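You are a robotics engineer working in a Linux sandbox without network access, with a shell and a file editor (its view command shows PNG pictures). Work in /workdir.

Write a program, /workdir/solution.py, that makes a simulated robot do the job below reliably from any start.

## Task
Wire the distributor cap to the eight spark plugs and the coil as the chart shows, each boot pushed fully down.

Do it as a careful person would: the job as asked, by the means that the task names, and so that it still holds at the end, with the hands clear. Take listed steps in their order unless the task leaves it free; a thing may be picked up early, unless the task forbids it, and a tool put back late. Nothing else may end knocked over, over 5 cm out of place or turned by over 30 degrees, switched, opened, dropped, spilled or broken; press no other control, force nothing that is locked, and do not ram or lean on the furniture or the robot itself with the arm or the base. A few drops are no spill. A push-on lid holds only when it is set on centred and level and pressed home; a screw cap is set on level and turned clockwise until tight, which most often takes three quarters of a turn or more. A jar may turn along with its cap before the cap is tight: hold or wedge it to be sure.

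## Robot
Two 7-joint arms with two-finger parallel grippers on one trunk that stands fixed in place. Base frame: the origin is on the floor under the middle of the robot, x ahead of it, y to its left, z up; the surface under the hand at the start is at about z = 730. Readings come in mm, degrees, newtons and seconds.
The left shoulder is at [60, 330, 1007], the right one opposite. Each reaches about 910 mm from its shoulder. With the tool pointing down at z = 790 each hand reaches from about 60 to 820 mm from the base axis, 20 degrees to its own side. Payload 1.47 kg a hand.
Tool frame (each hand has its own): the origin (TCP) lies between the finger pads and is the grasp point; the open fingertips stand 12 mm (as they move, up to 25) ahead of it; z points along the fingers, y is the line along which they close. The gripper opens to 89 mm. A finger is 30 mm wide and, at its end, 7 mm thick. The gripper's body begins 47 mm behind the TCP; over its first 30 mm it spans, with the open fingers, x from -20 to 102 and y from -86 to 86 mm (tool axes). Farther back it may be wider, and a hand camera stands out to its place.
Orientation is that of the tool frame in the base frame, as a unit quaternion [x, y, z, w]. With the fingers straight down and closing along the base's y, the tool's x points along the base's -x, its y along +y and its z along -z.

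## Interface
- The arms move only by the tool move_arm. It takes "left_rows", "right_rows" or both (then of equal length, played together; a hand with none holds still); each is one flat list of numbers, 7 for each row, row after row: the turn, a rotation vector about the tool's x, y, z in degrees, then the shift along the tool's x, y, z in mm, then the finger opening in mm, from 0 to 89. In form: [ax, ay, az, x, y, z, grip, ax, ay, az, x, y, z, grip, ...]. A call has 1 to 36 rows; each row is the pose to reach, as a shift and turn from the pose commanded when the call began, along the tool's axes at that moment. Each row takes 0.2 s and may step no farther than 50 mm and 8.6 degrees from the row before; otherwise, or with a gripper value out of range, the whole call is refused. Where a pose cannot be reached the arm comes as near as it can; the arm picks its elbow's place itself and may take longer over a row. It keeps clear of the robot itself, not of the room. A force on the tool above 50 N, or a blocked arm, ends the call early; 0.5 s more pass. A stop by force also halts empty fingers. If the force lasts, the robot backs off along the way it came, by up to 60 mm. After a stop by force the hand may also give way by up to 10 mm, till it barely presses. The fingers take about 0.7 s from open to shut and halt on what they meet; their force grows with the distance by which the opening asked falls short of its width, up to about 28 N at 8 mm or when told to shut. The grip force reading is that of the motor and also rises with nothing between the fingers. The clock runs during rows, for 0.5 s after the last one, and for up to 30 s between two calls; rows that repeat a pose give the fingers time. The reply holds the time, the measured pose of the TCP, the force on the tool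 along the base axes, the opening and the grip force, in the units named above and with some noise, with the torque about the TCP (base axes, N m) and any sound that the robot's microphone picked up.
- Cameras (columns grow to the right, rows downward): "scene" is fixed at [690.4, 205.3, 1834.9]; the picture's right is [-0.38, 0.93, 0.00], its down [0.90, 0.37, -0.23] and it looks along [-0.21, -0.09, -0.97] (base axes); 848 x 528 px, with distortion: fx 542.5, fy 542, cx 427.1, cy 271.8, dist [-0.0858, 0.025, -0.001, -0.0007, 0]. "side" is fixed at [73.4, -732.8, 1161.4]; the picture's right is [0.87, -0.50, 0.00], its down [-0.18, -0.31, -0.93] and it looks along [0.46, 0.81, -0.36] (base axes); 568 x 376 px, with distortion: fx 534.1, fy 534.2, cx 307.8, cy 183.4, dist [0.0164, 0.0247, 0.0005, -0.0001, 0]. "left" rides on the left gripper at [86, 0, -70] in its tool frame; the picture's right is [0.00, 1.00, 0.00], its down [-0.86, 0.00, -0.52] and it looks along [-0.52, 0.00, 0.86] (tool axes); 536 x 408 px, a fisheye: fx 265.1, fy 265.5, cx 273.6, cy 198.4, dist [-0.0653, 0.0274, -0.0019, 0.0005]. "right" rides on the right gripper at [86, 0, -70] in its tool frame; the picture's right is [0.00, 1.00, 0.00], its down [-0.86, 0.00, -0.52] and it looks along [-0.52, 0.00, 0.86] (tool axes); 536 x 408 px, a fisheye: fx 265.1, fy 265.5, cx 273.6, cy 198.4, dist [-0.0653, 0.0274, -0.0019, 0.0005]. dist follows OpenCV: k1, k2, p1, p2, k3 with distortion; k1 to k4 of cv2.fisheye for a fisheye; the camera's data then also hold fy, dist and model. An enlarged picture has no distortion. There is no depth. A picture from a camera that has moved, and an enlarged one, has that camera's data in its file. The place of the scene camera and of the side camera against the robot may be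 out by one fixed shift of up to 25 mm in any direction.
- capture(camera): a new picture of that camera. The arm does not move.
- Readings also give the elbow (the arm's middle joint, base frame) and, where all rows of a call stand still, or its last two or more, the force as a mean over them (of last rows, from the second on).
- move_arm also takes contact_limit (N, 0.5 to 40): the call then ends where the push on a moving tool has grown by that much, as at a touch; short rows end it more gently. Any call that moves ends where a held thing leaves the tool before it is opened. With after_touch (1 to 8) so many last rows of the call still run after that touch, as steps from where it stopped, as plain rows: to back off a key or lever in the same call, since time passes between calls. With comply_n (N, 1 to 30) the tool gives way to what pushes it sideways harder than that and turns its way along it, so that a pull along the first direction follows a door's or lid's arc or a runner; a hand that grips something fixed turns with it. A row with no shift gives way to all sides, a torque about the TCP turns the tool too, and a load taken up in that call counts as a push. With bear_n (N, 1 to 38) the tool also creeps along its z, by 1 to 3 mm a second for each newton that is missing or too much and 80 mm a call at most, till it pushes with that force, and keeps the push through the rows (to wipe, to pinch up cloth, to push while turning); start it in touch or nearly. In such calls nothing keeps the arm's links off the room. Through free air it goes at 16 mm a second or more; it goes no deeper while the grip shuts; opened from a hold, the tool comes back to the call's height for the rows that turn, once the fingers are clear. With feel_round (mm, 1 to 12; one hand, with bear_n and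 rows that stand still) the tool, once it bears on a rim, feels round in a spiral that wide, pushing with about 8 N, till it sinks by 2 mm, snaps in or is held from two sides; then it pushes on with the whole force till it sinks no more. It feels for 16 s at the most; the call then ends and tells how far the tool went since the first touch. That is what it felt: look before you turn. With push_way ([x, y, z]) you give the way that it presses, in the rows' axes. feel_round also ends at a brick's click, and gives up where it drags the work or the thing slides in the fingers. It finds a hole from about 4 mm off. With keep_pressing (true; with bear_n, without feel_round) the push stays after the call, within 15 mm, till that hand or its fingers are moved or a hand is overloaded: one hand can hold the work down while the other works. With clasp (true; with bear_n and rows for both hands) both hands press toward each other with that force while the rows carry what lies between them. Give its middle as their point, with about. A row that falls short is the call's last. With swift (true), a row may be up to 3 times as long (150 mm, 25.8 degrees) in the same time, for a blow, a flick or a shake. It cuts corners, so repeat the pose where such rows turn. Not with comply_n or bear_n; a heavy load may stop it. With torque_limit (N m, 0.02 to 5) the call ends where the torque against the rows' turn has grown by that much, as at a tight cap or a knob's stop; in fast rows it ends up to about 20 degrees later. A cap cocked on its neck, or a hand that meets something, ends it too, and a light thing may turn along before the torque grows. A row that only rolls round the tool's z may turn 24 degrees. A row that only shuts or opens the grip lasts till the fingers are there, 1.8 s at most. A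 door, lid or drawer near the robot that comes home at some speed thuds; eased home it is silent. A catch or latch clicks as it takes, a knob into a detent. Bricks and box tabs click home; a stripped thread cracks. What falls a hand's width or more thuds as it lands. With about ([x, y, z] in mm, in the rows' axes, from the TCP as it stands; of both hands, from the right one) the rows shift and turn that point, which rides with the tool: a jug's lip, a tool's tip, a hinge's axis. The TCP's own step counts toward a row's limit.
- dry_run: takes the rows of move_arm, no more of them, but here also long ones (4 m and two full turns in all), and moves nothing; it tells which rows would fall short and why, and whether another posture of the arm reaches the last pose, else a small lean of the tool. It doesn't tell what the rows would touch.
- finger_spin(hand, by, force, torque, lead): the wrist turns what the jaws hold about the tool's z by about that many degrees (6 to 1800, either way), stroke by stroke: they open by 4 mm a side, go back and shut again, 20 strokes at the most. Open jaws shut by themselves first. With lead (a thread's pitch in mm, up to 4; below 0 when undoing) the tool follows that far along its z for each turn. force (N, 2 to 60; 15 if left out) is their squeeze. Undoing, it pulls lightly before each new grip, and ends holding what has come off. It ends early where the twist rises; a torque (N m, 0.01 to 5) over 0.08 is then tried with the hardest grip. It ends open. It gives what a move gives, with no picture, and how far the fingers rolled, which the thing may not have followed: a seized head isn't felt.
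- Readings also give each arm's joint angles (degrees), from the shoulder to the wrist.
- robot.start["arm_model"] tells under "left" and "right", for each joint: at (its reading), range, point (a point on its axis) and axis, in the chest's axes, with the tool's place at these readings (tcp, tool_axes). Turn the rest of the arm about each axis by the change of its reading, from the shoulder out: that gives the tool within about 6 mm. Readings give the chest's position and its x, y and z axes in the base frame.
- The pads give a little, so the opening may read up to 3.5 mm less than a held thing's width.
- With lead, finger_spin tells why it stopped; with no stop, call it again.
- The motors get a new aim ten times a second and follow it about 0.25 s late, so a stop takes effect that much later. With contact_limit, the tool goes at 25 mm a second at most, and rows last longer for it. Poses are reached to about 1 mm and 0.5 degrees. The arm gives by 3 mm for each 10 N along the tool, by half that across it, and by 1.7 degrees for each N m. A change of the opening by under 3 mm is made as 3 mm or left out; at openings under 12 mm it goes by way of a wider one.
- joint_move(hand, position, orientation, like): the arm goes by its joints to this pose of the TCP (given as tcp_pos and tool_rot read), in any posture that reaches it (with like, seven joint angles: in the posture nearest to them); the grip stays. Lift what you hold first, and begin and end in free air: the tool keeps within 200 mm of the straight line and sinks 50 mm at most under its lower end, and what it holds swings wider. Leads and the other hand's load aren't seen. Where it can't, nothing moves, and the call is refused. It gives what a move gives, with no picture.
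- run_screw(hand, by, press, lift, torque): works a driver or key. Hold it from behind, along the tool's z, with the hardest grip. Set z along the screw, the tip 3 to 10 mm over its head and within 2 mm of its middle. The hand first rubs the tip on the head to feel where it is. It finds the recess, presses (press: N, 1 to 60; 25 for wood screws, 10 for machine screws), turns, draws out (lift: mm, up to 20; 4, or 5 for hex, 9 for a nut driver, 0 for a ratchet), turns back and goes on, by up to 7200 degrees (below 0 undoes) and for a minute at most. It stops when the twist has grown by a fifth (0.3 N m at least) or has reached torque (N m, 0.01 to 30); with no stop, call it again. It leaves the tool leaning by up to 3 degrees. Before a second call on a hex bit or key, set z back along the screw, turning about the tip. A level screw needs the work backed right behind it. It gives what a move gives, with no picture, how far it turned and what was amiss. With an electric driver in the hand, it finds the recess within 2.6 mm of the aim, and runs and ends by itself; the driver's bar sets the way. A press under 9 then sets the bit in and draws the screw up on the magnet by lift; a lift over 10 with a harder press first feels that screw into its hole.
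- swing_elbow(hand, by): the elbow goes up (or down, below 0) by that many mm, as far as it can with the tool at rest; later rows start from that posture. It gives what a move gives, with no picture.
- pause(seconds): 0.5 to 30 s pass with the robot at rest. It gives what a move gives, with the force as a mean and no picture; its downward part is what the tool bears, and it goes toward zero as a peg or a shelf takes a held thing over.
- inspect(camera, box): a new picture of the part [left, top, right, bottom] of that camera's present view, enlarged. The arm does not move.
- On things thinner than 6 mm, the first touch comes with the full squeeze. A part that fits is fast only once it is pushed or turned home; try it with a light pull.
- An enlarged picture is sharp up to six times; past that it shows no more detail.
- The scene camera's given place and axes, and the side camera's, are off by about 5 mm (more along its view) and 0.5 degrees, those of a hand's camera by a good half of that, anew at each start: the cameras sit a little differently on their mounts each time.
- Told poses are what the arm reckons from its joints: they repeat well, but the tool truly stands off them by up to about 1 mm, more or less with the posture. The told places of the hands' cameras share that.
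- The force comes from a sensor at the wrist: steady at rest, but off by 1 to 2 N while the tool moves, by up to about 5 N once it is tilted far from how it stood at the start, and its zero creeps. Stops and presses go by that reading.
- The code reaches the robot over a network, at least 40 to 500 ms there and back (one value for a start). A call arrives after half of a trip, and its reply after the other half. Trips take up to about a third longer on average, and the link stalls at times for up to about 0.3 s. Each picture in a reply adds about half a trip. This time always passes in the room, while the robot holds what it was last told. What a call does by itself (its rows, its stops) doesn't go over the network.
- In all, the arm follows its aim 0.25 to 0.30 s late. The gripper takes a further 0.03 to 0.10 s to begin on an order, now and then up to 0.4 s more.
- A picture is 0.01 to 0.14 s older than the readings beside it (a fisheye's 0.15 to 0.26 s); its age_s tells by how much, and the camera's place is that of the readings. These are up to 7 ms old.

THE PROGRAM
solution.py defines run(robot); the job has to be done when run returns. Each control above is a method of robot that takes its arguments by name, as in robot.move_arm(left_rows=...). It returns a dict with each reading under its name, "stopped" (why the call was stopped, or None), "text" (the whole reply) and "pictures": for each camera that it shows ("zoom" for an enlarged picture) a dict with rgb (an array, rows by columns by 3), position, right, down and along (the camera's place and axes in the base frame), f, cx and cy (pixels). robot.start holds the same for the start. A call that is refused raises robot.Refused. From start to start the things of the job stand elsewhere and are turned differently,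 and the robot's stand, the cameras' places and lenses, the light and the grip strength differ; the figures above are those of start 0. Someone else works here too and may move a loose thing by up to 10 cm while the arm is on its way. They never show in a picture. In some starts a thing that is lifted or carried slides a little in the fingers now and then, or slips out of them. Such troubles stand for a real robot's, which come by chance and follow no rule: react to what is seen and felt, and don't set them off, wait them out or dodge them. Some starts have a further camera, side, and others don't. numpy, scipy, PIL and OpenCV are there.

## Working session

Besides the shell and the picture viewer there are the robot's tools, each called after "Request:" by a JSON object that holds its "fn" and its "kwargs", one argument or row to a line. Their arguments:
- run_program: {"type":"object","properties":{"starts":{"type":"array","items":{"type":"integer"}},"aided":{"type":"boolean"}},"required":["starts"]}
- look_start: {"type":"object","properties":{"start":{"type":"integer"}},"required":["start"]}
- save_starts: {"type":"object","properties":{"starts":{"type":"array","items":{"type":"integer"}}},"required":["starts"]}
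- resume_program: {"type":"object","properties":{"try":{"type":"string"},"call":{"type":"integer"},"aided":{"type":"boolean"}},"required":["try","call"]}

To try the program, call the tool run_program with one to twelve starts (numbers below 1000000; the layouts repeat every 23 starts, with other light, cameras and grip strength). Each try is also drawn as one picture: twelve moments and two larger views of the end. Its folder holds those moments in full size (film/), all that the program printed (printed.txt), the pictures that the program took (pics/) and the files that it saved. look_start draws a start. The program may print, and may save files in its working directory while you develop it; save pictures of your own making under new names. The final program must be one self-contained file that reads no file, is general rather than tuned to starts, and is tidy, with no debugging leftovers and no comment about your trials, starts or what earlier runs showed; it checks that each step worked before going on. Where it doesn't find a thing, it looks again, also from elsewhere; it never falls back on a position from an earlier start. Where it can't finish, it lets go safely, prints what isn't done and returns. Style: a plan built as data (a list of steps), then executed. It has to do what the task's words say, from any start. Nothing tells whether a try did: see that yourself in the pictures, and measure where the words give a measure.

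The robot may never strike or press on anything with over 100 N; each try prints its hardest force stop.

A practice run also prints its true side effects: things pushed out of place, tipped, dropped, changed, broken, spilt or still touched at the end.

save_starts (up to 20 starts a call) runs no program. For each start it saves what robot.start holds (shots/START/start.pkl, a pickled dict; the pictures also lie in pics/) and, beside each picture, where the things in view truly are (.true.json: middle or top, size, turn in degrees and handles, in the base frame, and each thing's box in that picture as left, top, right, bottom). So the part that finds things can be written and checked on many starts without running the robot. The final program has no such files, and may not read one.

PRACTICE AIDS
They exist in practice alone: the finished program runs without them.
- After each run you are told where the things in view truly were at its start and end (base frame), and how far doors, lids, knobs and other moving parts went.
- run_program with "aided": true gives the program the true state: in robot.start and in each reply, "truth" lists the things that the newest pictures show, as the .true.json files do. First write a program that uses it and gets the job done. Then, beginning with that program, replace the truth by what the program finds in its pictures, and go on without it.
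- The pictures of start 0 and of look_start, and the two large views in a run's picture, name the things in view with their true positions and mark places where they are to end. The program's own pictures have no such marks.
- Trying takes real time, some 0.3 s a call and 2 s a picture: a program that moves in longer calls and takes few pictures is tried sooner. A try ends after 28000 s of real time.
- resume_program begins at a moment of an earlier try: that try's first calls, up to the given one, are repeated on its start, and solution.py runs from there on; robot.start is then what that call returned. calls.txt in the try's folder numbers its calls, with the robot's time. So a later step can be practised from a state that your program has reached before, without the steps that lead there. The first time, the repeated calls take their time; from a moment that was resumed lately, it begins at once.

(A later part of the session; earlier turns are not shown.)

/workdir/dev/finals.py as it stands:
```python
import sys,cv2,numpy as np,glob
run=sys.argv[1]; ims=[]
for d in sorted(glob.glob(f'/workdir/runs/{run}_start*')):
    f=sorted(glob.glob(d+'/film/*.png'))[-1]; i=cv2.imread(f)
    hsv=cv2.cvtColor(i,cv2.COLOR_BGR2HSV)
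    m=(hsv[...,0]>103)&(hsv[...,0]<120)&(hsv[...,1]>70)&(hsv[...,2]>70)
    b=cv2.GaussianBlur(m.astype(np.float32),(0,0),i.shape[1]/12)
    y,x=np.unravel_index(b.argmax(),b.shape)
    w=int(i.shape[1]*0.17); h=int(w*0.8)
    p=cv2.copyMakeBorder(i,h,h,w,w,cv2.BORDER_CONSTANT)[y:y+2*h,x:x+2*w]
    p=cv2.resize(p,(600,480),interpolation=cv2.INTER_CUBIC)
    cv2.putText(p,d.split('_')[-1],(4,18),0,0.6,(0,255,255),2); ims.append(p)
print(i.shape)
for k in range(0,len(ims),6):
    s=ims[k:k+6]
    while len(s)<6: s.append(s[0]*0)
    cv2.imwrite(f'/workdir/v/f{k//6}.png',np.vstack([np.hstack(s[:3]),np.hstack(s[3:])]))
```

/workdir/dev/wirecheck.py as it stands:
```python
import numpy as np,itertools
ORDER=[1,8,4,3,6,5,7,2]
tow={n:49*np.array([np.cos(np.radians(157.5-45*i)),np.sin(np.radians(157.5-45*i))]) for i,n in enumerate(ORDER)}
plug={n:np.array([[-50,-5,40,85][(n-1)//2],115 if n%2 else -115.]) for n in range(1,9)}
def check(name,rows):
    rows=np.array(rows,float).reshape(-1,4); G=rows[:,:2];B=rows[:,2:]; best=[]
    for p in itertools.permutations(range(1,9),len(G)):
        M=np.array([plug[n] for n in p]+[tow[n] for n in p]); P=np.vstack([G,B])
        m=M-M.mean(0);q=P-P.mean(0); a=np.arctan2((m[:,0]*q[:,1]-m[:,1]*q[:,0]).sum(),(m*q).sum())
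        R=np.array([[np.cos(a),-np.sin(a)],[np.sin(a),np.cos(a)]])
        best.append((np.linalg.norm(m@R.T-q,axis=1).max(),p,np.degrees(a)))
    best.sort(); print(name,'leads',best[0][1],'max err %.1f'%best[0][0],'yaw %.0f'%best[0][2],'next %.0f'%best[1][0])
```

View /workdir/v/a.png

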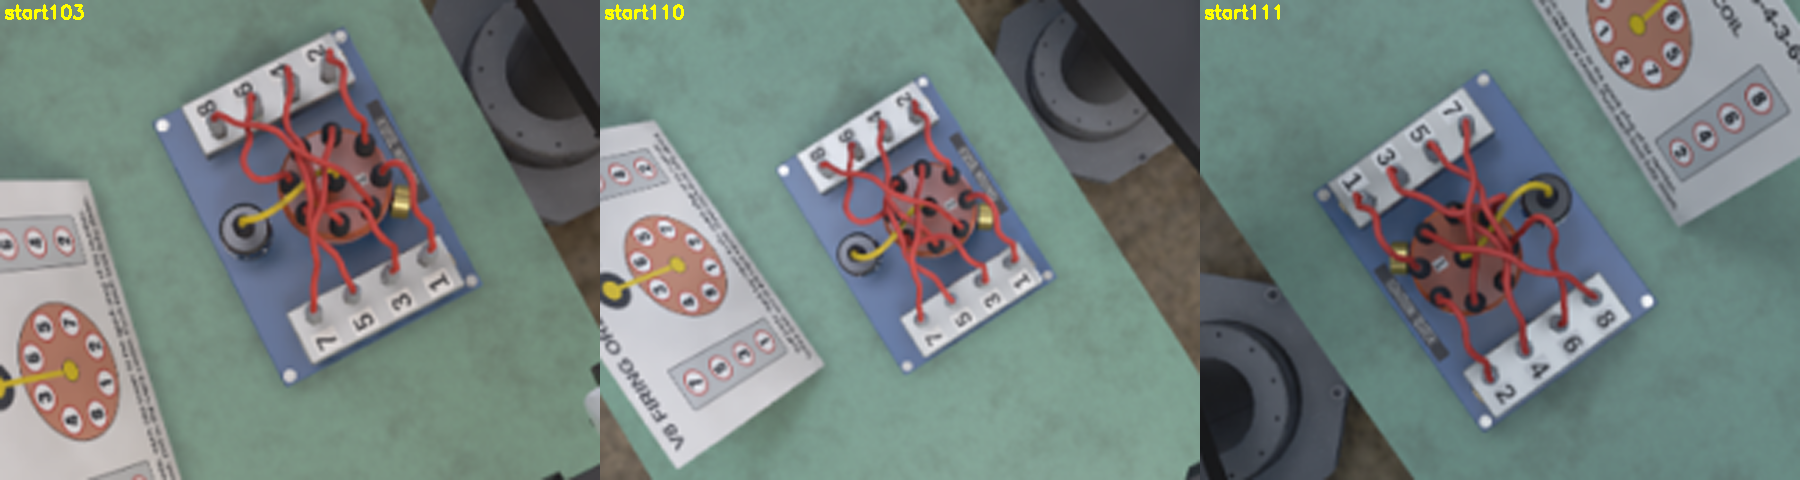

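Request:
{"fn": "run_program", "kwargs": {
  "starts": [112,113,114,115,116,117,118,119,120,121,122]
}}

```text
start 112: the program ran to its end; ended at 1211 s after 762 calls; force stops 0; side effects: none; picture: runs/022_start112/film.png
truly, at the start (base frame, mm): red plug lead middle [559.0, 246.0, 735.0]; long grey boot middle [402.0, 273.0, 739.0], turned -100.0 degrees; short black boot middle [707.0, 220.0, 741.0], turned -100.0 degrees; red plug lead middle [494.0, -162.0, 735.0]; long grey boot middle [344.0, -117.0, 739.0], turned -115.0 degrees; short black boot middle [643.0, -179.0, 741.0], turned -93.0 degrees; red plug lead middle [565.0, 321.0, 735.0]; long grey boot middle [406.0, 329.0, 739.0], turned -93.0 degrees; short black boot middle [715.0, 313.0, 741.0], turned -93.0 degrees; red plug lead middle [472.0, -196.0, 735.0]; long grey boot middle [313.0, -192.0, 739.0], turned -91.0 degrees; short black boot middle [622.0, -200.0, 741.0], turned -93.0 degrees; red plug lead middle [652.0, 380.0, 735.0]; long grey boot middle [493.0, 381.0, 739.0], turned -90.0 degrees; short black boot middle [802.0, 379.0, 741.0], turned -90.0 degrees; red plug lead middle [568.0, -233.0, 735.0]
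truly, at the end (base frame, mm): red plug lead middle [442.0, 140.0, 906.0]; long grey boot middle [445.0, 192.0, 819.0], turned -176.0 degrees; short black boot middle [436.0, 95.0, 829.0], turned 173.0 degrees; red plug lead middle [508.0, 28.0, 894.0]; long grey boot middle [546.0, -58.0, 819.0], turned -12.0 degrees; short black boot middle [467.0, 117.0, 829.0], turned -15.0 degrees; red plug lead middle [526.0, 92.0, 893.0]; long grey boot middle [535.0, 178.0, 819.0], turned 170.0 degrees; short black boot middle [490.0, 22.0, 829.0], turned 177.0 degrees; red plug lead middle [492.0, 31.0, 894.0]; long grey boot middle [455.0, -44.0, 819.0], turned -11.0 degrees; short black boot middle [504.0, 111.0, 829.0], turned -16.0 degrees; red plug lead middle [523.0, 96.0, 892.0]; long grey boot middle [581.0, 171.0, 819.0], turned 169.0 degrees; short black boot middle [453.0, 28.0, 829.0], turned 177.0 degrees; red plug lead middle [422.0, 15.0, 906.0]
All nine leads are fitted.

start 113: the program ran to its end; ended at 1291 s after 757 calls; force stops 0; side effects: none; picture: runs/022_start113/film.png
truly, at the start (base frame, mm): red plug lead middle [494.0, 241.0, 735.0]; long grey boot middle [336.0, 234.0, 739.0], turned -87.0 degrees; short black boot middle [645.0, 248.0, 741.0], turned -87.0 degrees; red plug lead middle [626.0, -165.0, 735.0]; long grey boot middle [467.0, -172.0, 739.0], turned -87.0 degrees; short black boot middle [776.0, -159.0, 741.0], turned -87.0 degrees; red plug lead middle [484.0, 294.0, 735.0]; long grey boot middle [326.0, 283.0, 739.0], turned -86.0 degrees; short black boot middle [634.0, 304.0, 741.0], turned -86.0 degrees; red plug lead middle [532.0, -216.0, 735.0]; long grey boot middle [376.0, -243.0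, 739.0], turned -81.0 degrees; short black boot middle [680.0, -192.0, 741.0], turned -81.0 degrees; red plug lead middle [501.0, 365.0, 735.0]; long grey boot middle [344.0, 339.0, 739.0], turned -81.0 degrees; short black boot middle [649.0, 389.0, 741.0], turned -81.0 degrees; red plug lead middle [632.0, -293.0, 735.0]
truly, at the end (base frame, mm): red plug lead middle [429.0, 96.0, 906.0]; long grey boot middle [420.0, 148.0, 819.0], turned -176.0 degrees; short black boot middle [437.0, 52.0, 829.0], turned -169.0 degrees; red plug lead middle [441.0, -29.0, 906.0]; long grey boot middle [445.0, -82.0, 819.0], turned 25.0 degrees; short black boot middle [442.0, 15.0, 829.0], turned 21.0 degrees; red plug lead middle [517.0, 78.0, 893.0]; long grey boot middle [557.0, 163.0, 819.0], turned -176.0 degrees; short black boot middle [471.0, -9.0, 829.0], turned -170.0 degrees; red plug lead middle [505.0, 5.0, 895.0]; long grey boot middle [491.0, -78.0, 819.0], turned 4.0 degrees; short black boot middle [498.0, 85.0, 829.0], turned 1.0 degrees; red plug lead middle [521.0, 72.0, 895.0]; long grey boot middle [512.0, 158.0, 819.0], turned -176.0 degrees; short black boot middle [508.0, -5.0, 829.0], turned -167.0 degrees; red plug lead middle [521.0, 6.0, 893.0]
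All nine leads are fitted.

start 114: the program ran to its end; ended at 1287 s after 809 calls; force stops 0; side effects: none; picture: runs/022_start114/film.png
truly, at the start (base frame, mm): red plug lead middle [533.0, 256.0, 735.0]; long grey boot middle [375.0, 242.0, 739.0], turned -85.0 degrees; short black boot middle [683.0, 269.0, 741.0], turned -85.0 degrees; red plug lead middle [577.0, -139.0, 735.0]; long grey boot middle [419.0, -148.0, 739.0], turned -87.0 degrees; short black boot middle [727.0, -131.0, 741.0], turned -87.0 degrees; red plug lead middle [579.0, 324.0, 735.0]; long grey boot middle [423.0, 295.0, 739.0], turned -79.0 degrees; short black boot middle [727.0, 352.0, 741.0], turned -79.0 degrees; red plug lead middle [666.0, -203.0, 735.0]; long grey boot middle [507.0, -196.0, 739.0], turned -93.0 degrees; short black boot middle [816.0, -210.0, 741.0], turned -93.0 degrees; red plug lead middle [582.0, 438.0, 735.0]; long grey boot middle [442.0, 364.0, 739.0], turned -62.0 degrees; short black boot middle [713.0, 512.0, 741.0], turned -59.0 degrees; red plug lead middle [682.0, -257.0, 735.0]
truly, at the end (base frame, mm): red plug lead middle [562.0, 104.0, 892.0]; long grey boot middle [605.0, 190.0, 819.0], turned -175.0 degrees; short black boot middle [524.0, 16.0, 829.0], turned -167.0 degrees; red plug lead middle [557.0, 32.0, 894.0]; long grey boot middle [546.0, -53.0, 819.0], turned 8.0 degrees; short black boot middle [548.0, 111.0, 829.0], turned 2.0 degrees; red plug lead middle [479.0, 118.0, 906.0]; long grey boot middle [468.0, 170.0, 819.0], turned -172.0 degrees; short black boot middle [488.0, 75.0, 829.0], turned -167.0 degrees; red plug lead middle [573.0, 30.0, 893.0]; long grey boot middle [637.0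, -39.0, 819.0], turned 6.0 degrees; short black boot middle [511.0, 105.0, 829.0], turned 15.0 degrees; red plug lead middle [573.0, 98.0, 895.0]; long grey boot middle [559.0, 183.0, 819.0], turned -173.0 degrees; short black boot middle [561.0, 21.0, 829.0], turned -166.0 degrees; red plug lead middle [495.0, -6.0, 906.0]
fit_inner: the lead has slipped in the left hand
All nine leads are fitted.

start 115: the program ran to its end; ended at 1219 s after 762 calls; force stops 0; side effects: none; picture: runs/022_start115/film.png
truly, at the start (base frame, mm): red plug lead middle [536.0, 310.0, 735.0]; long grey boot middle [378.0, 302.0, 739.0], turned -87.0 degrees; short black boot middle [686.0, 318.0, 741.0], turned -87.0 degrees; red plug lead middle [448.0, -106.0, 735.0]; long grey boot middle [290.0, -101.0, 739.0], turned -92.0 degrees; short black boot middle [598.0, -111.0, 741.0], turned -92.0 degrees; red plug lead middle [569.0, 389.0, 737.0]; long grey boot middle [419.0, 340.0, 739.0], turned -75.0 degrees; short black boot middle [712.0, 436.0, 741.0], turned -69.0 degrees; red plug lead middle [451.0, -169.0, 735.0]; long grey boot middle [293.0, -158.0, 739.0], turned -94.0 degrees; short black boot middle [601.0, -179.0, 741.0], turned -94.0 degrees; red plug lead middle [472.0, 397.0, 735.0]; long grey boot middle [315.0, 416.0, 739.0], turned -92.0 degrees; short black boot middle [617.0, 361.0, 741.0], turned -109.0 degrees; red plug lead middle [517.0, -237.0, 735.0]
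truly, at the end (base frame, mm): red plug lead middle [375.0, 163.0, 906.0]; long grey boot middle [373.0, 216.0, 819.0], turned 176.0 degrees; short black boot middle [378.0, 119.0, 829.0], turned -175.0 degrees; red plug lead middle [458.0, 62.0, 893.0]; long grey boot middle [507.0, -18.0, 819.0], turned -4.0 degrees; short black boot middle [406.0, 145.0, 829.0], turned 14.0 degrees; red plug lead middle [463.0, 133.0, 892.0]; long grey boot middle [511.0, 213.0, 819.0], turned 175.0 degrees; short black boot middle [404.0, 54.0, 829.0], turned -179.0 degrees; red plug lead middle [484.0, 44.0, 897.0]; long grey boot middle [461.0, -17.0, 819.0], turned -3.0 degrees; short black boot middle [468.0, 80.0, 829.0], turned -8.0 degrees; red plug lead middle [467.0, 128.0, 894.0]; long grey boot middle [465.0, 215.0, 819.0], turned 178.0 degrees; short black boot middle [441.0, 54.0, 829.0], turned -176.0 degrees; red plug lead middle [376.0, 38.0, 906.0]
All nine leads are fitted.

start 116: the program ran to its end; ended at 1435 s after 768 calls; force stops 0; side effects: none; picture: runs/022_start116/film.png
truly, at the start (base frame, mm): red plug lead middle [563.0, 257.0, 735.0]; long grey boot middle [404.0, 265.0, 739.0], turned -93.0 degrees; short black boot middle [713.0, 249.0, 741.0], turned -93.0 degrees; red plug lead middle [506.0, -186.0, 735.0]; long grey boot middle [349.0, -160.0, 740.0], turned -101.0 degrees; short black boot middle [655.0, -194.0, 741.0], turned -88.0 degrees; red plug lead middle [631.0, 314.0, 735.0]; long grey boot middle [475.0, 284.0, 739.0], turned -79.0 degrees; short black boot middle [778.0, 342.0, 741.0], turned -79.0 degrees; red plug lead middle [490.0, -182.0, 742.0]; long grey boot middle [357.0, -119.0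, 741.0], turned -138.0 degrees; short black boot middle [631.0, -159.0, 742.0], turned -68.0 degrees; red plug lead middle [566.0, 355.0, 735.0]; long grey boot middle [407.0, 358.0, 739.0], turned -91.0 degrees; short black boot middle [716.0, 352.0, 741.0], turned -91.0 degrees; red plug lead middle [552.0, -282.0, 735.0]
truly, at the end (base frame, mm): red plug lead middle [546.0, 68.0, 892.0]; long grey boot middle [597.0, 148.0, 819.0], turned 176.0 degrees; short black boot middle [484.0, -7.0, 829.0], turned -178.0 degrees; red plug lead middle [451.0, -23.0, 906.0]; long grey boot middle [446.0, -76.0, 819.0], turned 15.0 degrees; short black boot middle [459.0, 21.0, 829.0], turned 11.0 degrees; red plug lead middle [460.0, 102.0, 906.0]; long grey boot middle [459.0, 155.0, 819.0], turned 176.0 degrees; short black boot middle [461.0, 58.0, 829.0], turned -178.0 degrees; red plug lead middle [538.0, -1.0, 893.0]; long grey boot middle [584.0, -83.0, 819.0], turned -31.0 degrees; short black boot middle [489.0, 83.0, 829.0], turned 14.0 degrees; red plug lead middle [549.0, 64.0, 894.0]; long grey boot middle [551.0, 150.0, 819.0], turned 174.0 degrees; short black boot middle [521.0, -9.0, 829.0], turned -176.0 degrees; red plug lead middle [520.0, 0.0, 895.0]
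All nine leads are fitted.

start 117: the program ran to its end; ended at 1258 s after 815 calls; force stops 0; side effects: none; picture: runs/022_start117/film.png
truly, at the start (base frame, mm): red plug lead middle [564.0, 188.0, 770.0]; long grey boot middle [422.0, 166.0, 784.0], turned -104.0 degrees; short black boot middle [663.0, 286.0, 743.0], turned -36.0 degrees; red plug lead middle [613.0, -273.0, 746.0]; long grey boot middle [466.0, -220.0, 739.0], turned 68.0 degrees; short black boot middle [759.0, -279.0, 743.0], turned 84.0 degrees; red plug lead middle [473.0, 160.0, 785.0]; long grey boot middle [328.0, 184.0, 752.0], turned -122.0 degrees; short black boot middle [613.0, 157.0, 750.0], turned -74.0 degrees; red plug lead middle [540.0, -229.0, 735.0]; long grey boot middle [386.0, -256.0, 739.0], turned -88.0 degrees; short black boot middle [676.0, -168.0, 741.0], turned -58.0 degrees; red plug lead middle [461.0, 283.0, 735.0]; long grey boot middle [307.0, 242.0, 739.0], turned -75.0 degrees; short black boot middle [606.0, 322.0, 741.0], turned -75.0 degrees; red plug lead middle [507.0, -306.0, 736.0]
truly, at the end (base frame, mm): red plug lead middle [387.0, 74.0, 895.0]; long grey boot middle [401.0, 125.0, 819.0], turned -2.0 degrees; short black boot middle [419.0, 29.0, 829.0], turned -54.0 degrees; red plug lead middle [492.0, -17.0, 892.0]; long grey boot middle [473.0, -100.0, 819.0], turned -100.0 degrees; short black boot middle [479.0, 63.0, 829.0], turned 97.0 degrees; red plug lead middle [472.0, 80.0, 904.0]; long grey boot middle [447.0, 131.0, 819.0], turned 157.0 degrees; short black boot middle [509.0, 40.0, 829.0], turned -159.0 degrees; red plug lead middle [422.0, -52.0, 906.0]; long grey boot middle [427.0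, -105.0, 819.0], turned 26.0 degrees; short black boot middle [423.0, -8.0, 829.0], turned 21.0 degrees; red plug lead middle [501.0, 53.0, 892.0]; long grey boot middle [538.0, 141.0, 819.0], turned -174.0 degrees; short black boot middle [452.0, -31.0, 829.0], turned -167.0 degrees; red plug lead middle [503.0, -18.0, 893.0]
All nine leads are fitted.

start 118: the program ran to its end; ended at 1179 s after 753 calls; force stops 0; side effects: none; picture: runs/022_start118/film.png
truly, at the start (base frame, mm): red plug lead middle [609.0, 108.0, 739.0]; long grey boot middle [470.0, 165.0, 739.0], turned -98.0 degrees; short black boot middle [698.0, -4.0, 742.0], turned -155.0 degrees; red plug lead middle [485.0, -261.0, 735.0]; long grey boot middle [327.0, -248.0, 739.0], turned -95.0 degrees; short black boot middle [635.0, -274.0, 741.0], turned -95.0 degrees; red plug lead middle [607.0, 197.0, 735.0]; long grey boot middle [454.0, 238.0, 739.0], turned -105.0 degrees; short black boot middle [753.0, 158.0, 741.0], turned -105.0 degrees; red plug lead middle [576.0, -370.0, 735.0]; long grey boot middle [420.0, -340.0, 739.0], turned -101.0 degrees; short black boot middle [723.0, -399.0, 741.0], turned -101.0 degrees; red plug lead middle [616.0, 248.0, 735.0]; long grey boot middle [462.0, 283.0, 739.0], turned -103.0 degrees; short black boot middle [763.0, 215.0, 741.0], turned -103.0 degrees; red plug lead middle [495.0, -399.0, 735.0]
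truly, at the end (base frame, mm): red plug lead middle [487.0, 13.0, 906.0]; long grey boot middle [487.0, 67.0, 819.0], turned -140.0 degrees; short black boot middle [471.0, -29.0, 830.0], turned 126.0 degrees; red plug lead middle [535.0, -102.0, 893.0]; long grey boot middle [564.0, -191.0, 819.0], turned -15.0 degrees; short black boot middle [502.0, -10.0, 829.0], turned -19.0 degrees; red plug lead middle [556.0, -36.0, 892.0]; long grey boot middle [621.0, 33.0, 819.0], turned 162.0 degrees; short black boot middle [480.0, -97.0, 829.0], turned 171.0 degrees; red plug lead middle [445.0, -106.0, 906.0]; long grey boot middle [430.0, -157.0, 819.0], turned 6.0 degrees; short black boot middle [461.0, -65.0, 829.0], turned 0.0 degrees; red plug lead middle [559.0, -40.0, 893.0]; long grey boot middle [577.0, 45.0, 819.0], turned 163.0 degrees; short black boot middle [516.0, -107.0, 829.0], turned 172.0 degrees; red plug lead middle [519.0, -98.0, 894.0]
All nine leads are fitted.

start 119: the program ran to its end; ended at 1131 s after 764 calls; force stops 0; side effects: none; picture: runs/022_start119/film.png
truly, at the start (base frame, mm): red plug lead middle [475.0, 228.0, 735.0]; long grey boot middle [325.0, 178.0, 739.0], turned -72.0 degrees; short black boot middle [618.0, 276.0, 741.0], turned -72.0 degrees; red plug lead middle [531.0, -153.0, 735.0]; long grey boot middle [374.0, -174.0, 739.0], turned -82.0 degrees; short black boot middle [680.0, -133.0, 741.0], turned -82.0 degrees; red plug lead middle [448.0, 293.0, 735.0]; long grey boot middle [292.0, 265.0, 739.0], turned -80.0 degrees; short black boot middle [596.0, 320.0, 741.0], turned -80.0 degrees; red plug lead middle [596.0, -237.0, 735.0]; long grey boot middle [440.0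, -264.0, 739.0], turned -80.0 degrees; short black boot middle [745.0, -212.0, 741.0], turned -80.0 degrees; red plug lead middle [461.0, 344.0, 735.0]; long grey boot middle [307.0, 306.0, 739.0], turned -76.0 degrees; short black boot middle [607.0, 380.0, 741.0], turned -76.0 degrees; red plug lead middle [636.0, -314.0, 735.0]
truly, at the end (base frame, mm): red plug lead middle [423.0, 82.0, 906.0]; long grey boot middle [412.0, 134.0, 819.0], turned -174.0 degrees; short black boot middle [433.0, 39.0, 829.0], turned -165.0 degrees; red plug lead middle [520.0, -4.0, 893.0]; long grey boot middle [582.0, -75.0, 819.0], turned 7.0 degrees; short black boot middle [455.0, 69.0, 829.0], turned 3.0 degrees; red plug lead middle [516.0, 66.0, 892.0]; long grey boot middle [548.0, 154.0, 819.0], turned -174.0 degrees; short black boot middle [469.0, -20.0, 830.0], turned -167.0 degrees; red plug lead middle [504.0, -6.0, 894.0]; long grey boot middle [492.0, -89.0, 819.0], turned 6.0 degrees; short black boot middle [492.0, 75.0, 829.0], turned 4.0 degrees; red plug lead middle [519.0, 63.0, 893.0]; long grey boot middle [503.0, 148.0, 819.0], turned -174.0 degrees; short black boot middle [506.0, -15.0, 829.0], turned -164.0 degrees; red plug lead middle [443.0, -41.0, 906.0]
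All nine leads are fitted.

start 120: the program ran to its end; ended at 1506 s after 792 calls; force stops 1, the hardest at 50 N; side effects: none; picture: runs/022_start120/film.png
truly, at the start (base frame, mm): red plug lead middle [540.0, 365.0, 735.0]; long grey boot middle [383.0, 343.0, 739.0], turned -82.0 degrees; short black boot middle [689.0, 385.0, 741.0], turned -82.0 degrees; red plug lead middle [593.0, -33.0, 735.0]; long grey boot middle [435.0, -21.0, 739.0], turned -94.0 degrees; short black boot middle [743.0, -45.0, 741.0], turned -94.0 degrees; red plug lead middle [482.0, 416.0, 735.0]; long grey boot middle [324.0, 408.0, 739.0], turned -87.0 degrees; short black boot middle [633.0, 424.0, 741.0], turned -87.0 degrees; red plug lead middle [612.0, -111.0, 735.0]; long grey boot middle [455.0, -89.0, 739.0], turned -96.0 degrees; short black boot middle [758.0, -146.0, 741.0], turned -108.0 degrees; red plug lead middle [568.0, 510.0, 735.0]; long grey boot middle [410.0, 493.0, 739.0], turned -84.0 degrees; short black boot middle [717.0, 527.0, 741.0], turned -84.0 degrees; red plug lead middle [567.0, -138.0, 735.0]
truly, at the end (base frame, mm): red plug lead middle [435.0, 226.0, 906.0]; long grey boot middle [426.0, 279.0, 819.0], turned -173.0 degrees; short black boot middle [438.0, 183.0, 829.0], turned -166.0 degrees; red plug lead middle [443.0, 102.0, 906.0]; long grey boot middle [438.0, 48.0, 819.0], turned -5.0 degrees; short black boot middle [440.0, 145.0, 829.0], turned 24.0 degrees; red plug lead middle [526.0, 198.0, 894.0]; long grey boot middle [518.0, 284.0, 819.0], turned -178.0 degrees; short black boot middle [505.0, 122.0, 829.0], turned -173.0 degrees; red plug lead middle [520.0, 132.0, 893.0]; long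 grey boot middle [576.0, 55.0, 819.0], turned 1.0 degrees; short black boot middle [463.0, 210.0, 829.0], turned 17.0 degrees; red plug lead middle [522.0, 202.0, 893.0]; long grey boot middle [564.0, 286.0, 819.0], turned -177.0 degrees; short black boot middle [468.0, 120.0, 830.0], turned -172.0 degrees; red plug lead middle [505.0, 132.0, 893.0]
All nine leads are fitted.

start 121: the program ran to its end; ended at 1228 s after 751 calls; force stops 0; side effects: none; picture: runs/022_start121/film.png
truly, at the start (base frame, mm): red plug lead middle [481.0, 247.0, 735.0]; long grey boot middle [327.0, 207.0, 739.0], turned -75.0 degrees; short black boot middle [626.0, 285.0, 741.0], turned -76.0 degrees; red plug lead middle [521.0, -139.0, 735.0]; long grey boot middle [366.0, -173.0, 739.0], turned -78.0 degrees; short black boot middle [668.0, -107.0, 741.0], turned -78.0 degrees; red plug lead middle [461.0, 325.0, 735.0]; long grey boot middle [303.0, 314.0, 739.0], turned -86.0 degrees; short black boot middle [611.0, 334.0, 741.0], turned -86.0 degrees; red plug lead middle [610.0, -283.0, 741.0]; long grey boot middle [453.0, -308.0, 740.0], turned 103.0 degrees; short black boot middle [760.0, -283.0, 742.0], turned 83.0 degrees; red plug lead middle [532.0, 378.0, 737.0]; long grey boot middle [380.0, 421.0, 746.0], turned -114.0 degrees; short black boot middle [679.0, 351.0, 741.0], turned -97.0 degrees; red plug lead middle [494.0, -244.0, 735.0]
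truly, at the end (base frame, mm): red plug lead middle [420.0, 104.0, 906.0]; long grey boot middle [412.0, 157.0, 819.0], turned -176.0 degrees; short black boot middle [427.0, 61.0, 829.0], turned -170.0 degrees; red plug lead middle [496.0, 12.0, 893.0]; long grey boot middle [477.0, -70.0, 819.0], turned 5.0 degrees; short black boot middle [488.0, 93.0, 829.0], turned -1.0 degrees; red plug lead middle [485.0, 114.0, 904.0]; long grey boot middle [458.0, 161.0, 819.0], turned -177.0 degrees; short black boot middle [517.0, 69.0, 829.0], turned 171.0 degrees; red plug lead middle [514.0, 15.0, 894.0]; long grey boot middle [569.0, -62.0, 819.0], turned 155.0 degrees; short black boot middle [452.0, 89.0, 830.0], turned -150.0 degrees; red plug lead middle [516.0, 79.0, 893.0]; long grey boot middle [503.0, 165.0, 819.0], turned -164.0 degrees; short black boot middle [496.0, 2.0, 829.0], turned 179.0 degrees; red plug lead middle [543.0, -4.0, 896.0]
All nine leads are fitted.

start 122: the program ran to its end; ended at 1203 s after 758 calls; force stops 0; side effects: none; picture: runs/022_start122/film.png
truly, at the start (base frame, mm): red plug lead middle [451.0, 309.0, 735.0]; long grey boot middle [297.0, 271.0, 739.0], turned -76.0 degrees; short black boot middle [597.0, 345.0, 741.0], turned -76.0 degrees; red plug lead middle [500.0, -107.0, 735.0]; long grey boot middle [344.0, -135.0, 739.0], turned -80.0 degrees; short black boot middle [648.0, -81.0, 741.0], turned -80.0 degrees; red plug lead middle [512.0, 409.0, 735.0]; long grey boot middle [357.0, 374.0, 739.0], turned -77.0 degrees; short black boot middle [658.0, 445.0, 741.0], turned -74.0 degrees; red plug lead middle [525.0, -157.0, 735.0]; long grey boot middle [367.0, -176.0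, 739.0], turned -83.0 degrees; short black boot middle [674.0, -138.0, 741.0], turned -83.0 degrees; red plug lead middle [422.0, 416.0, 735.0]; long grey boot middle [270.0, 370.0, 739.0], turned -76.0 degrees; short black boot middle [566.0, 459.0, 741.0], turned -74.0 degrees; red plug lead middle [601.0, -225.0, 735.0]
truly, at the end (base frame, mm): red plug lead middle [495.0, 144.0, 892.0]; long grey boot middle [527.0, 233.0, 819.0], turned -174.0 degrees; short black boot middle [446.0, 60.0, 829.0], turned -166.0 degrees; red plug lead middle [497.0, 74.0, 893.0]; long grey boot middle [559.0, 4.0, 819.0], turned 5.0 degrees; short black boot middle [434.0, 150.0, 830.0], turned 22.0 degrees; red plug lead middle [402.0, 163.0, 906.0]; long grey boot middle [390.0, 214.0, 819.0], turned -175.0 degrees; short black boot middle [410.0, 119.0, 829.0], turned -167.0 degrees; red plug lead middle [524.0, 61.0, 899.0]; long grey boot middle [513.0, -2.0, 819.0], turned 7.0 degrees; short black boot middle [505.0, 95.0, 829.0], turned 1.0 degrees; red plug lead middle [495.0, 145.0, 892.0]; long grey boot middle [481.0, 227.0, 819.0], turned -175.0 degrees; short black boot middle [483.0, 65.0, 829.0], turned -164.0 degrees; red plug lead middle [416.0, 38.0, 906.0]
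All nine leads are fitted.
```

```bash
cd /workdir && cmp solution.py runs/022_start122/solution.py && cmp solution.py runs/021_start100/solution.py && echo same && python dev/finals.py 022 && python - <<'E'
import sys; sys.path.insert(0,'/workdir/dev')
from wirecheck import check
check(112,[445,192,436,95,546,-58,467,117,535,178,490,22,455,-44,504,111,581,171,453,28])
check(113,[420,148,437,52,445,-82,442,15,557,163,471,-9,491,-78,498,85,512,158,508,-5])
check(114,[605,190,524,16,546,-53,548,111,468,170,488,75,637,-39,511,105,559,183,561,21])
check(115,[373,216,378,119,507,-18,406,145,511,213,404,54,461,-17,468,80,465,215,441,54])
check(116,[597,148,484,-7,446,-76,459,21,459,155,461,58,584,-83,489,83,551,150,521,-9])
check(117,[401,125,419,29,473,-100,479,63,447,131,509,40,427,-105,423,-8,538,141,452,-31])
check(118,[487,67,471,-29,564,-191,502,-10,621,33,480,-97,430,-157,461,-65,577,45,516,-107])
check(119,[412,134,433,39,582,-75,455,69,548,154,469,-20,492,-89,492,75,503,148,506,-15])
check(120,[426,279,438,183,438,48,440,145,518,284,505,122,576,55,463,210,564,286,468,120])
check(121,[412,157,427,61,477,-70,488,93,458,161,517,69,569,-62,452,89,503,165,496,2])
check(122,[527,233,446,60,559,4,434,150,390,214,410,119,513,-2,505,95,481,227,483,65])
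E
grep -n -i "stop\|force" runs/022_start120/calls.txt | cut -c1-220 | head -8; head -3 runs/022_start120/calls.txt | cut -c1-200
```

```text
same
(400, 640, 3)
112 leads (1, 8, 5, 4, 7) max err 1.7 yaw -9 next 46
113 leads (1, 2, 7, 4, 5) max err 2.1 yaw 6 next 46
114 leads (7, 4, 1, 8, 5) max err 1.9 yaw 8 next 47
115 leads (1, 8, 7, 6, 5) max err 2.1 yaw -1 next 46
116 leads (7, 2, 1, 8, 5) max err 2.6 yaw -3 next 46
117 leads (1, 4, 3, 2, 7) max err 1.9 yaw 6 next 38
118 leads (1, 8, 7, 2, 5) max err 2.3 yaw -14 next 46
119 leads (1, 8, 7, 4, 5) max err 1.9 yaw 9 next 46
120 leads (1, 2, 5, 8, 7) max err 2.1 yaw 3 next 46
121 leads (1, 4, 3, 8, 5) max err 1.7 yaw 5 next 37
122 leads (7, 8, 1, 6, 5) max err 2.2 yaw 8 next 46
1 3.7 s joint_move
2 7.7 s joint_move
3 11.6 s move_arm
```

View /workdir/v/f0.png

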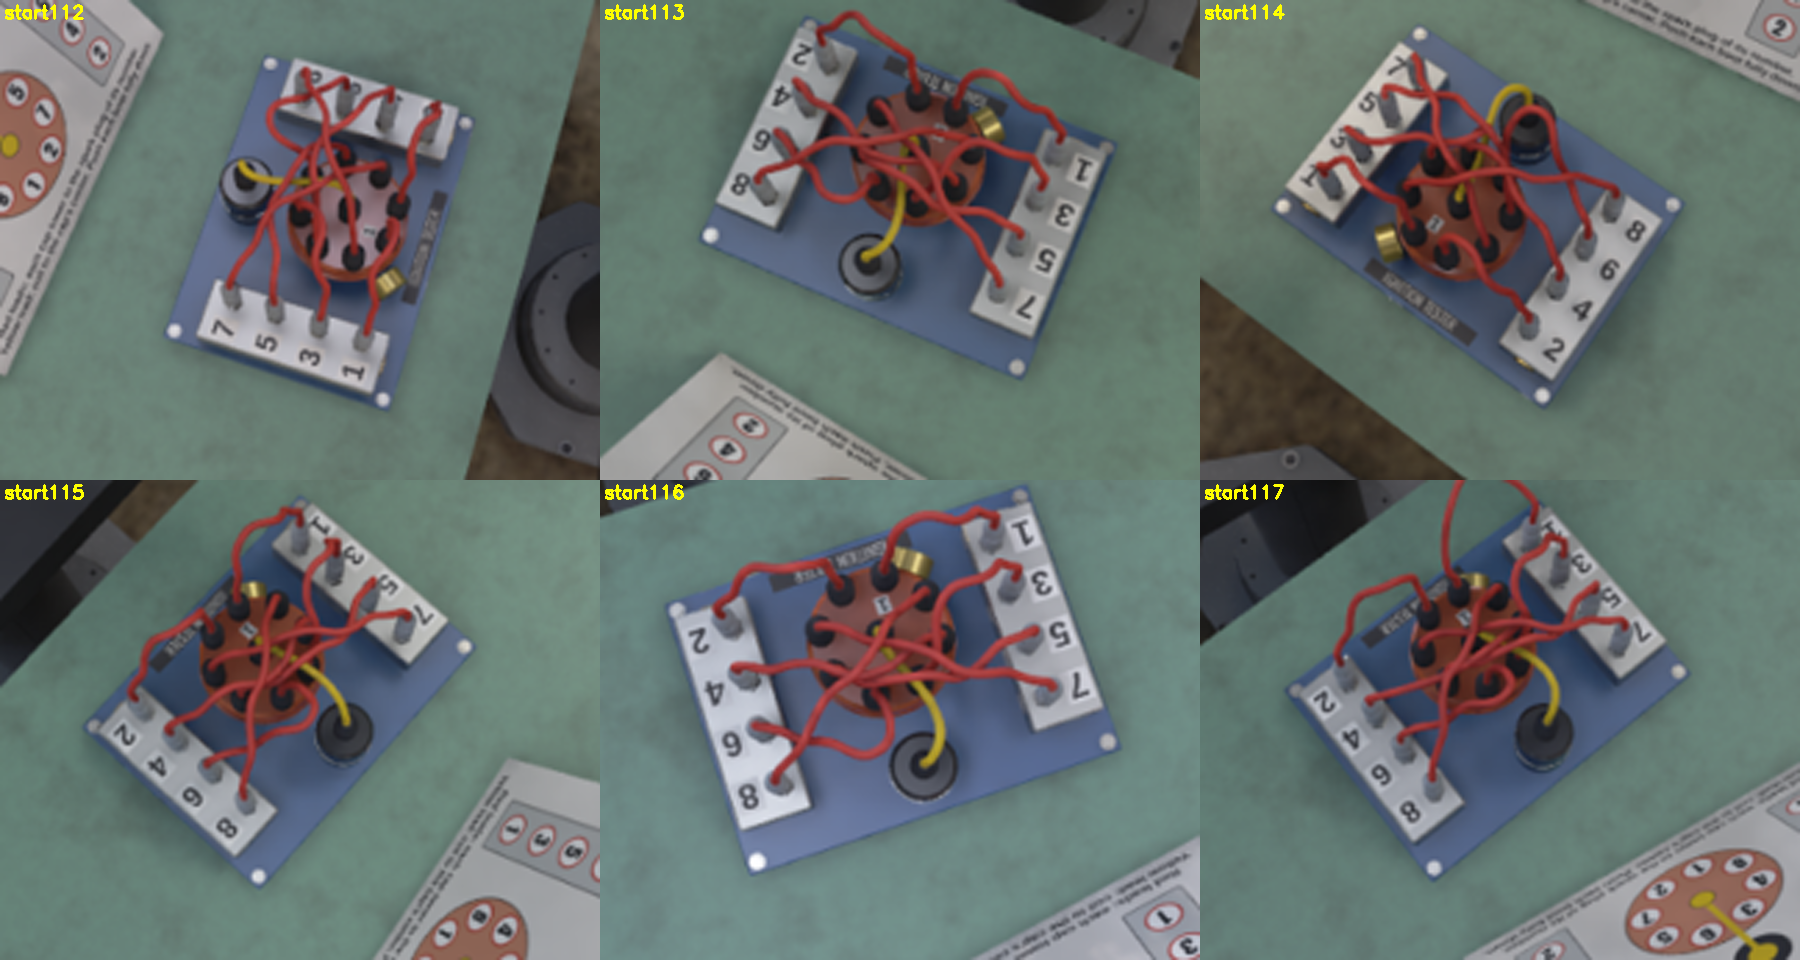

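View /workdir/v/f1.png

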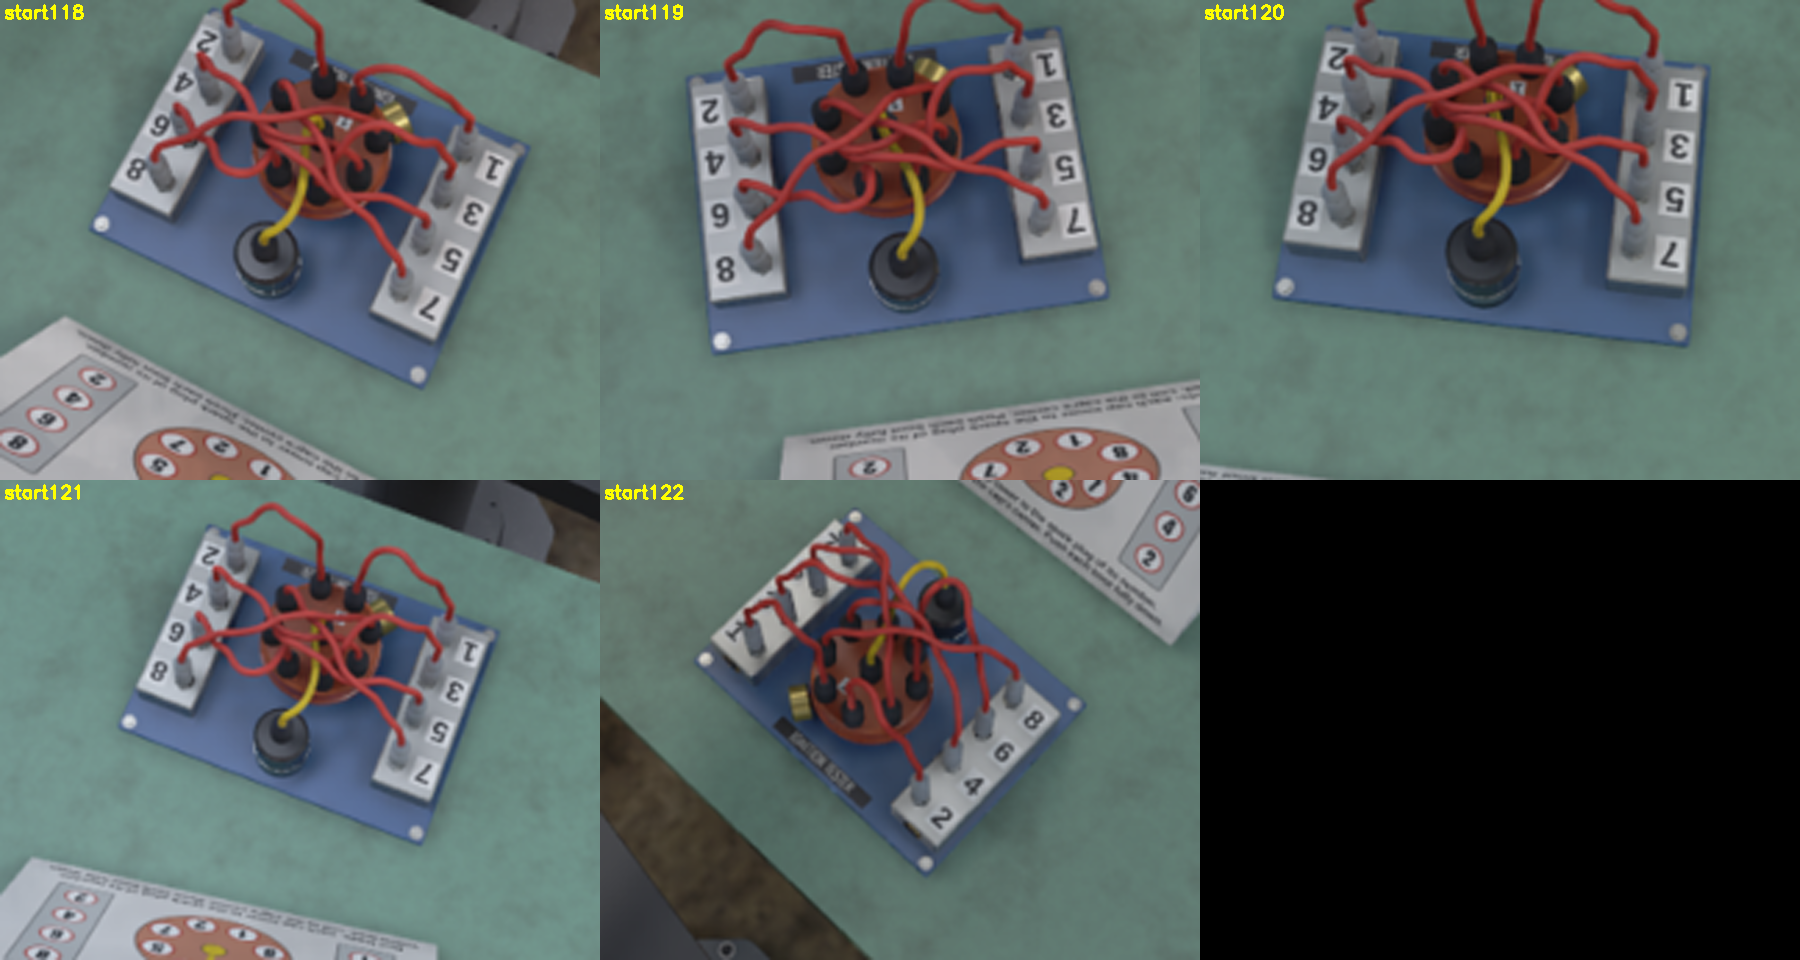

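View /workdir/runs/022_start114/film.png

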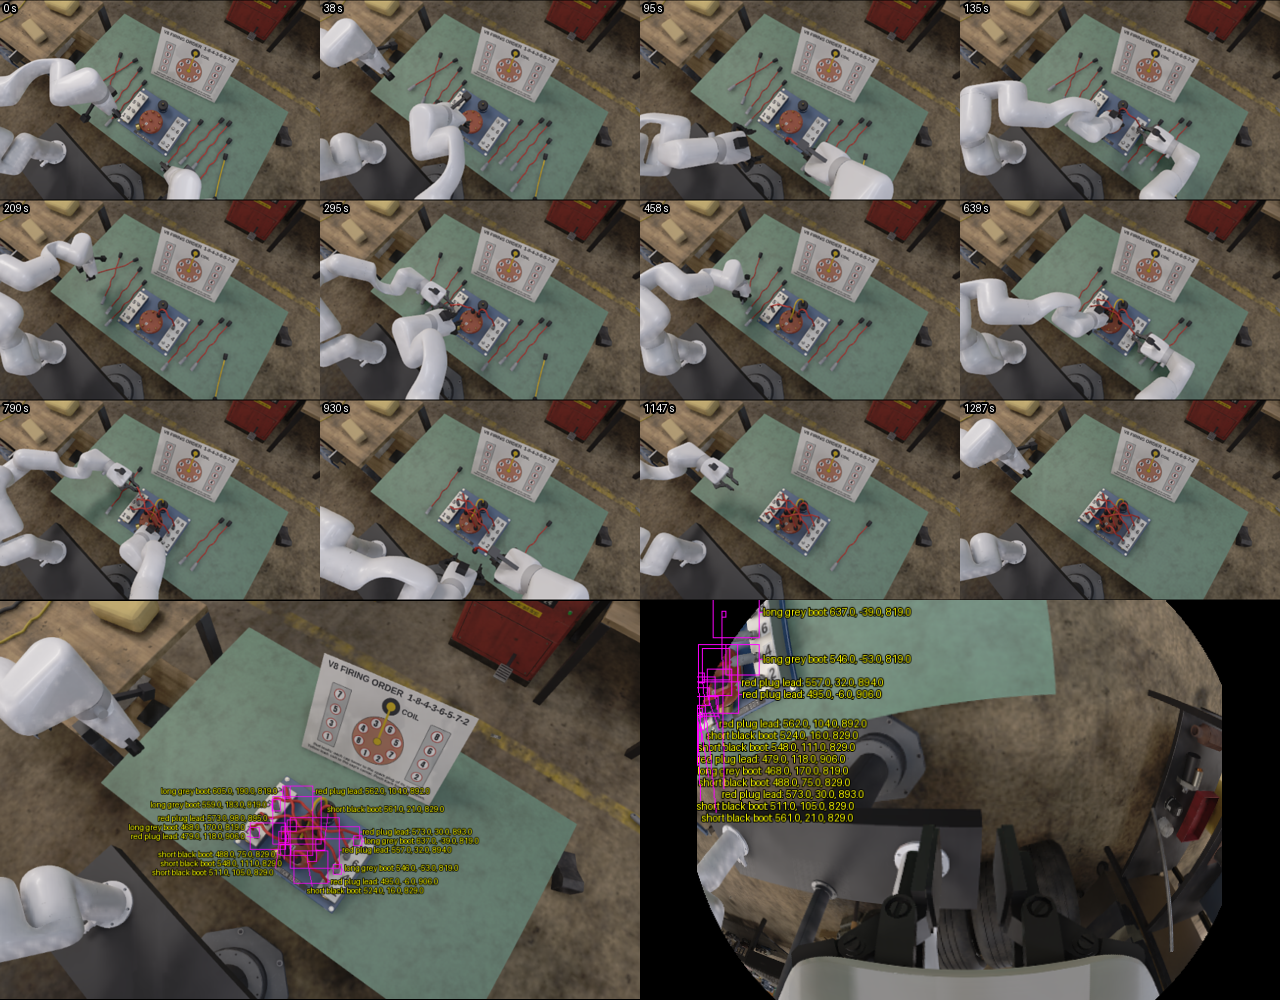

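```bash
cd /workdir && python - <<'E'
import cv2,numpy as np,glob
ims=[]
for d in sorted(glob.glob('runs/02[12]_start*')):
    i=cv2.imread(sorted(glob.glob(d+'/film/*.png'))[-1])
    i=cv2.resize(i,(500,312),interpolation=cv2.INTER_AREA)
    cv2.putText(i,d[-3:],(4,18),0,0.6,(0,255,255),2); ims.append(i)
ims.append(ims[0]*0)
cv2.imwrite('v/a.png',np.vstack([np.hstack(ims[k:k+4]) for k in range(0,24,4)]))
E
grep -n "has slipped in\|is not felt in the boot\|finds no free way" solution.py; grep -n "def recover" -A32 solution.py | head -60
```

```text
821:            raise Trouble(f"the lead has slipped in the {' and the '.join(slipped)} hand")
968:        raise Trouble(f"the {arm.hand} arm finds no free way")
1630:        raise Trouble(f"the tip of {end.post.name} is not felt in the boot")
```

View /workdir/v/a.png

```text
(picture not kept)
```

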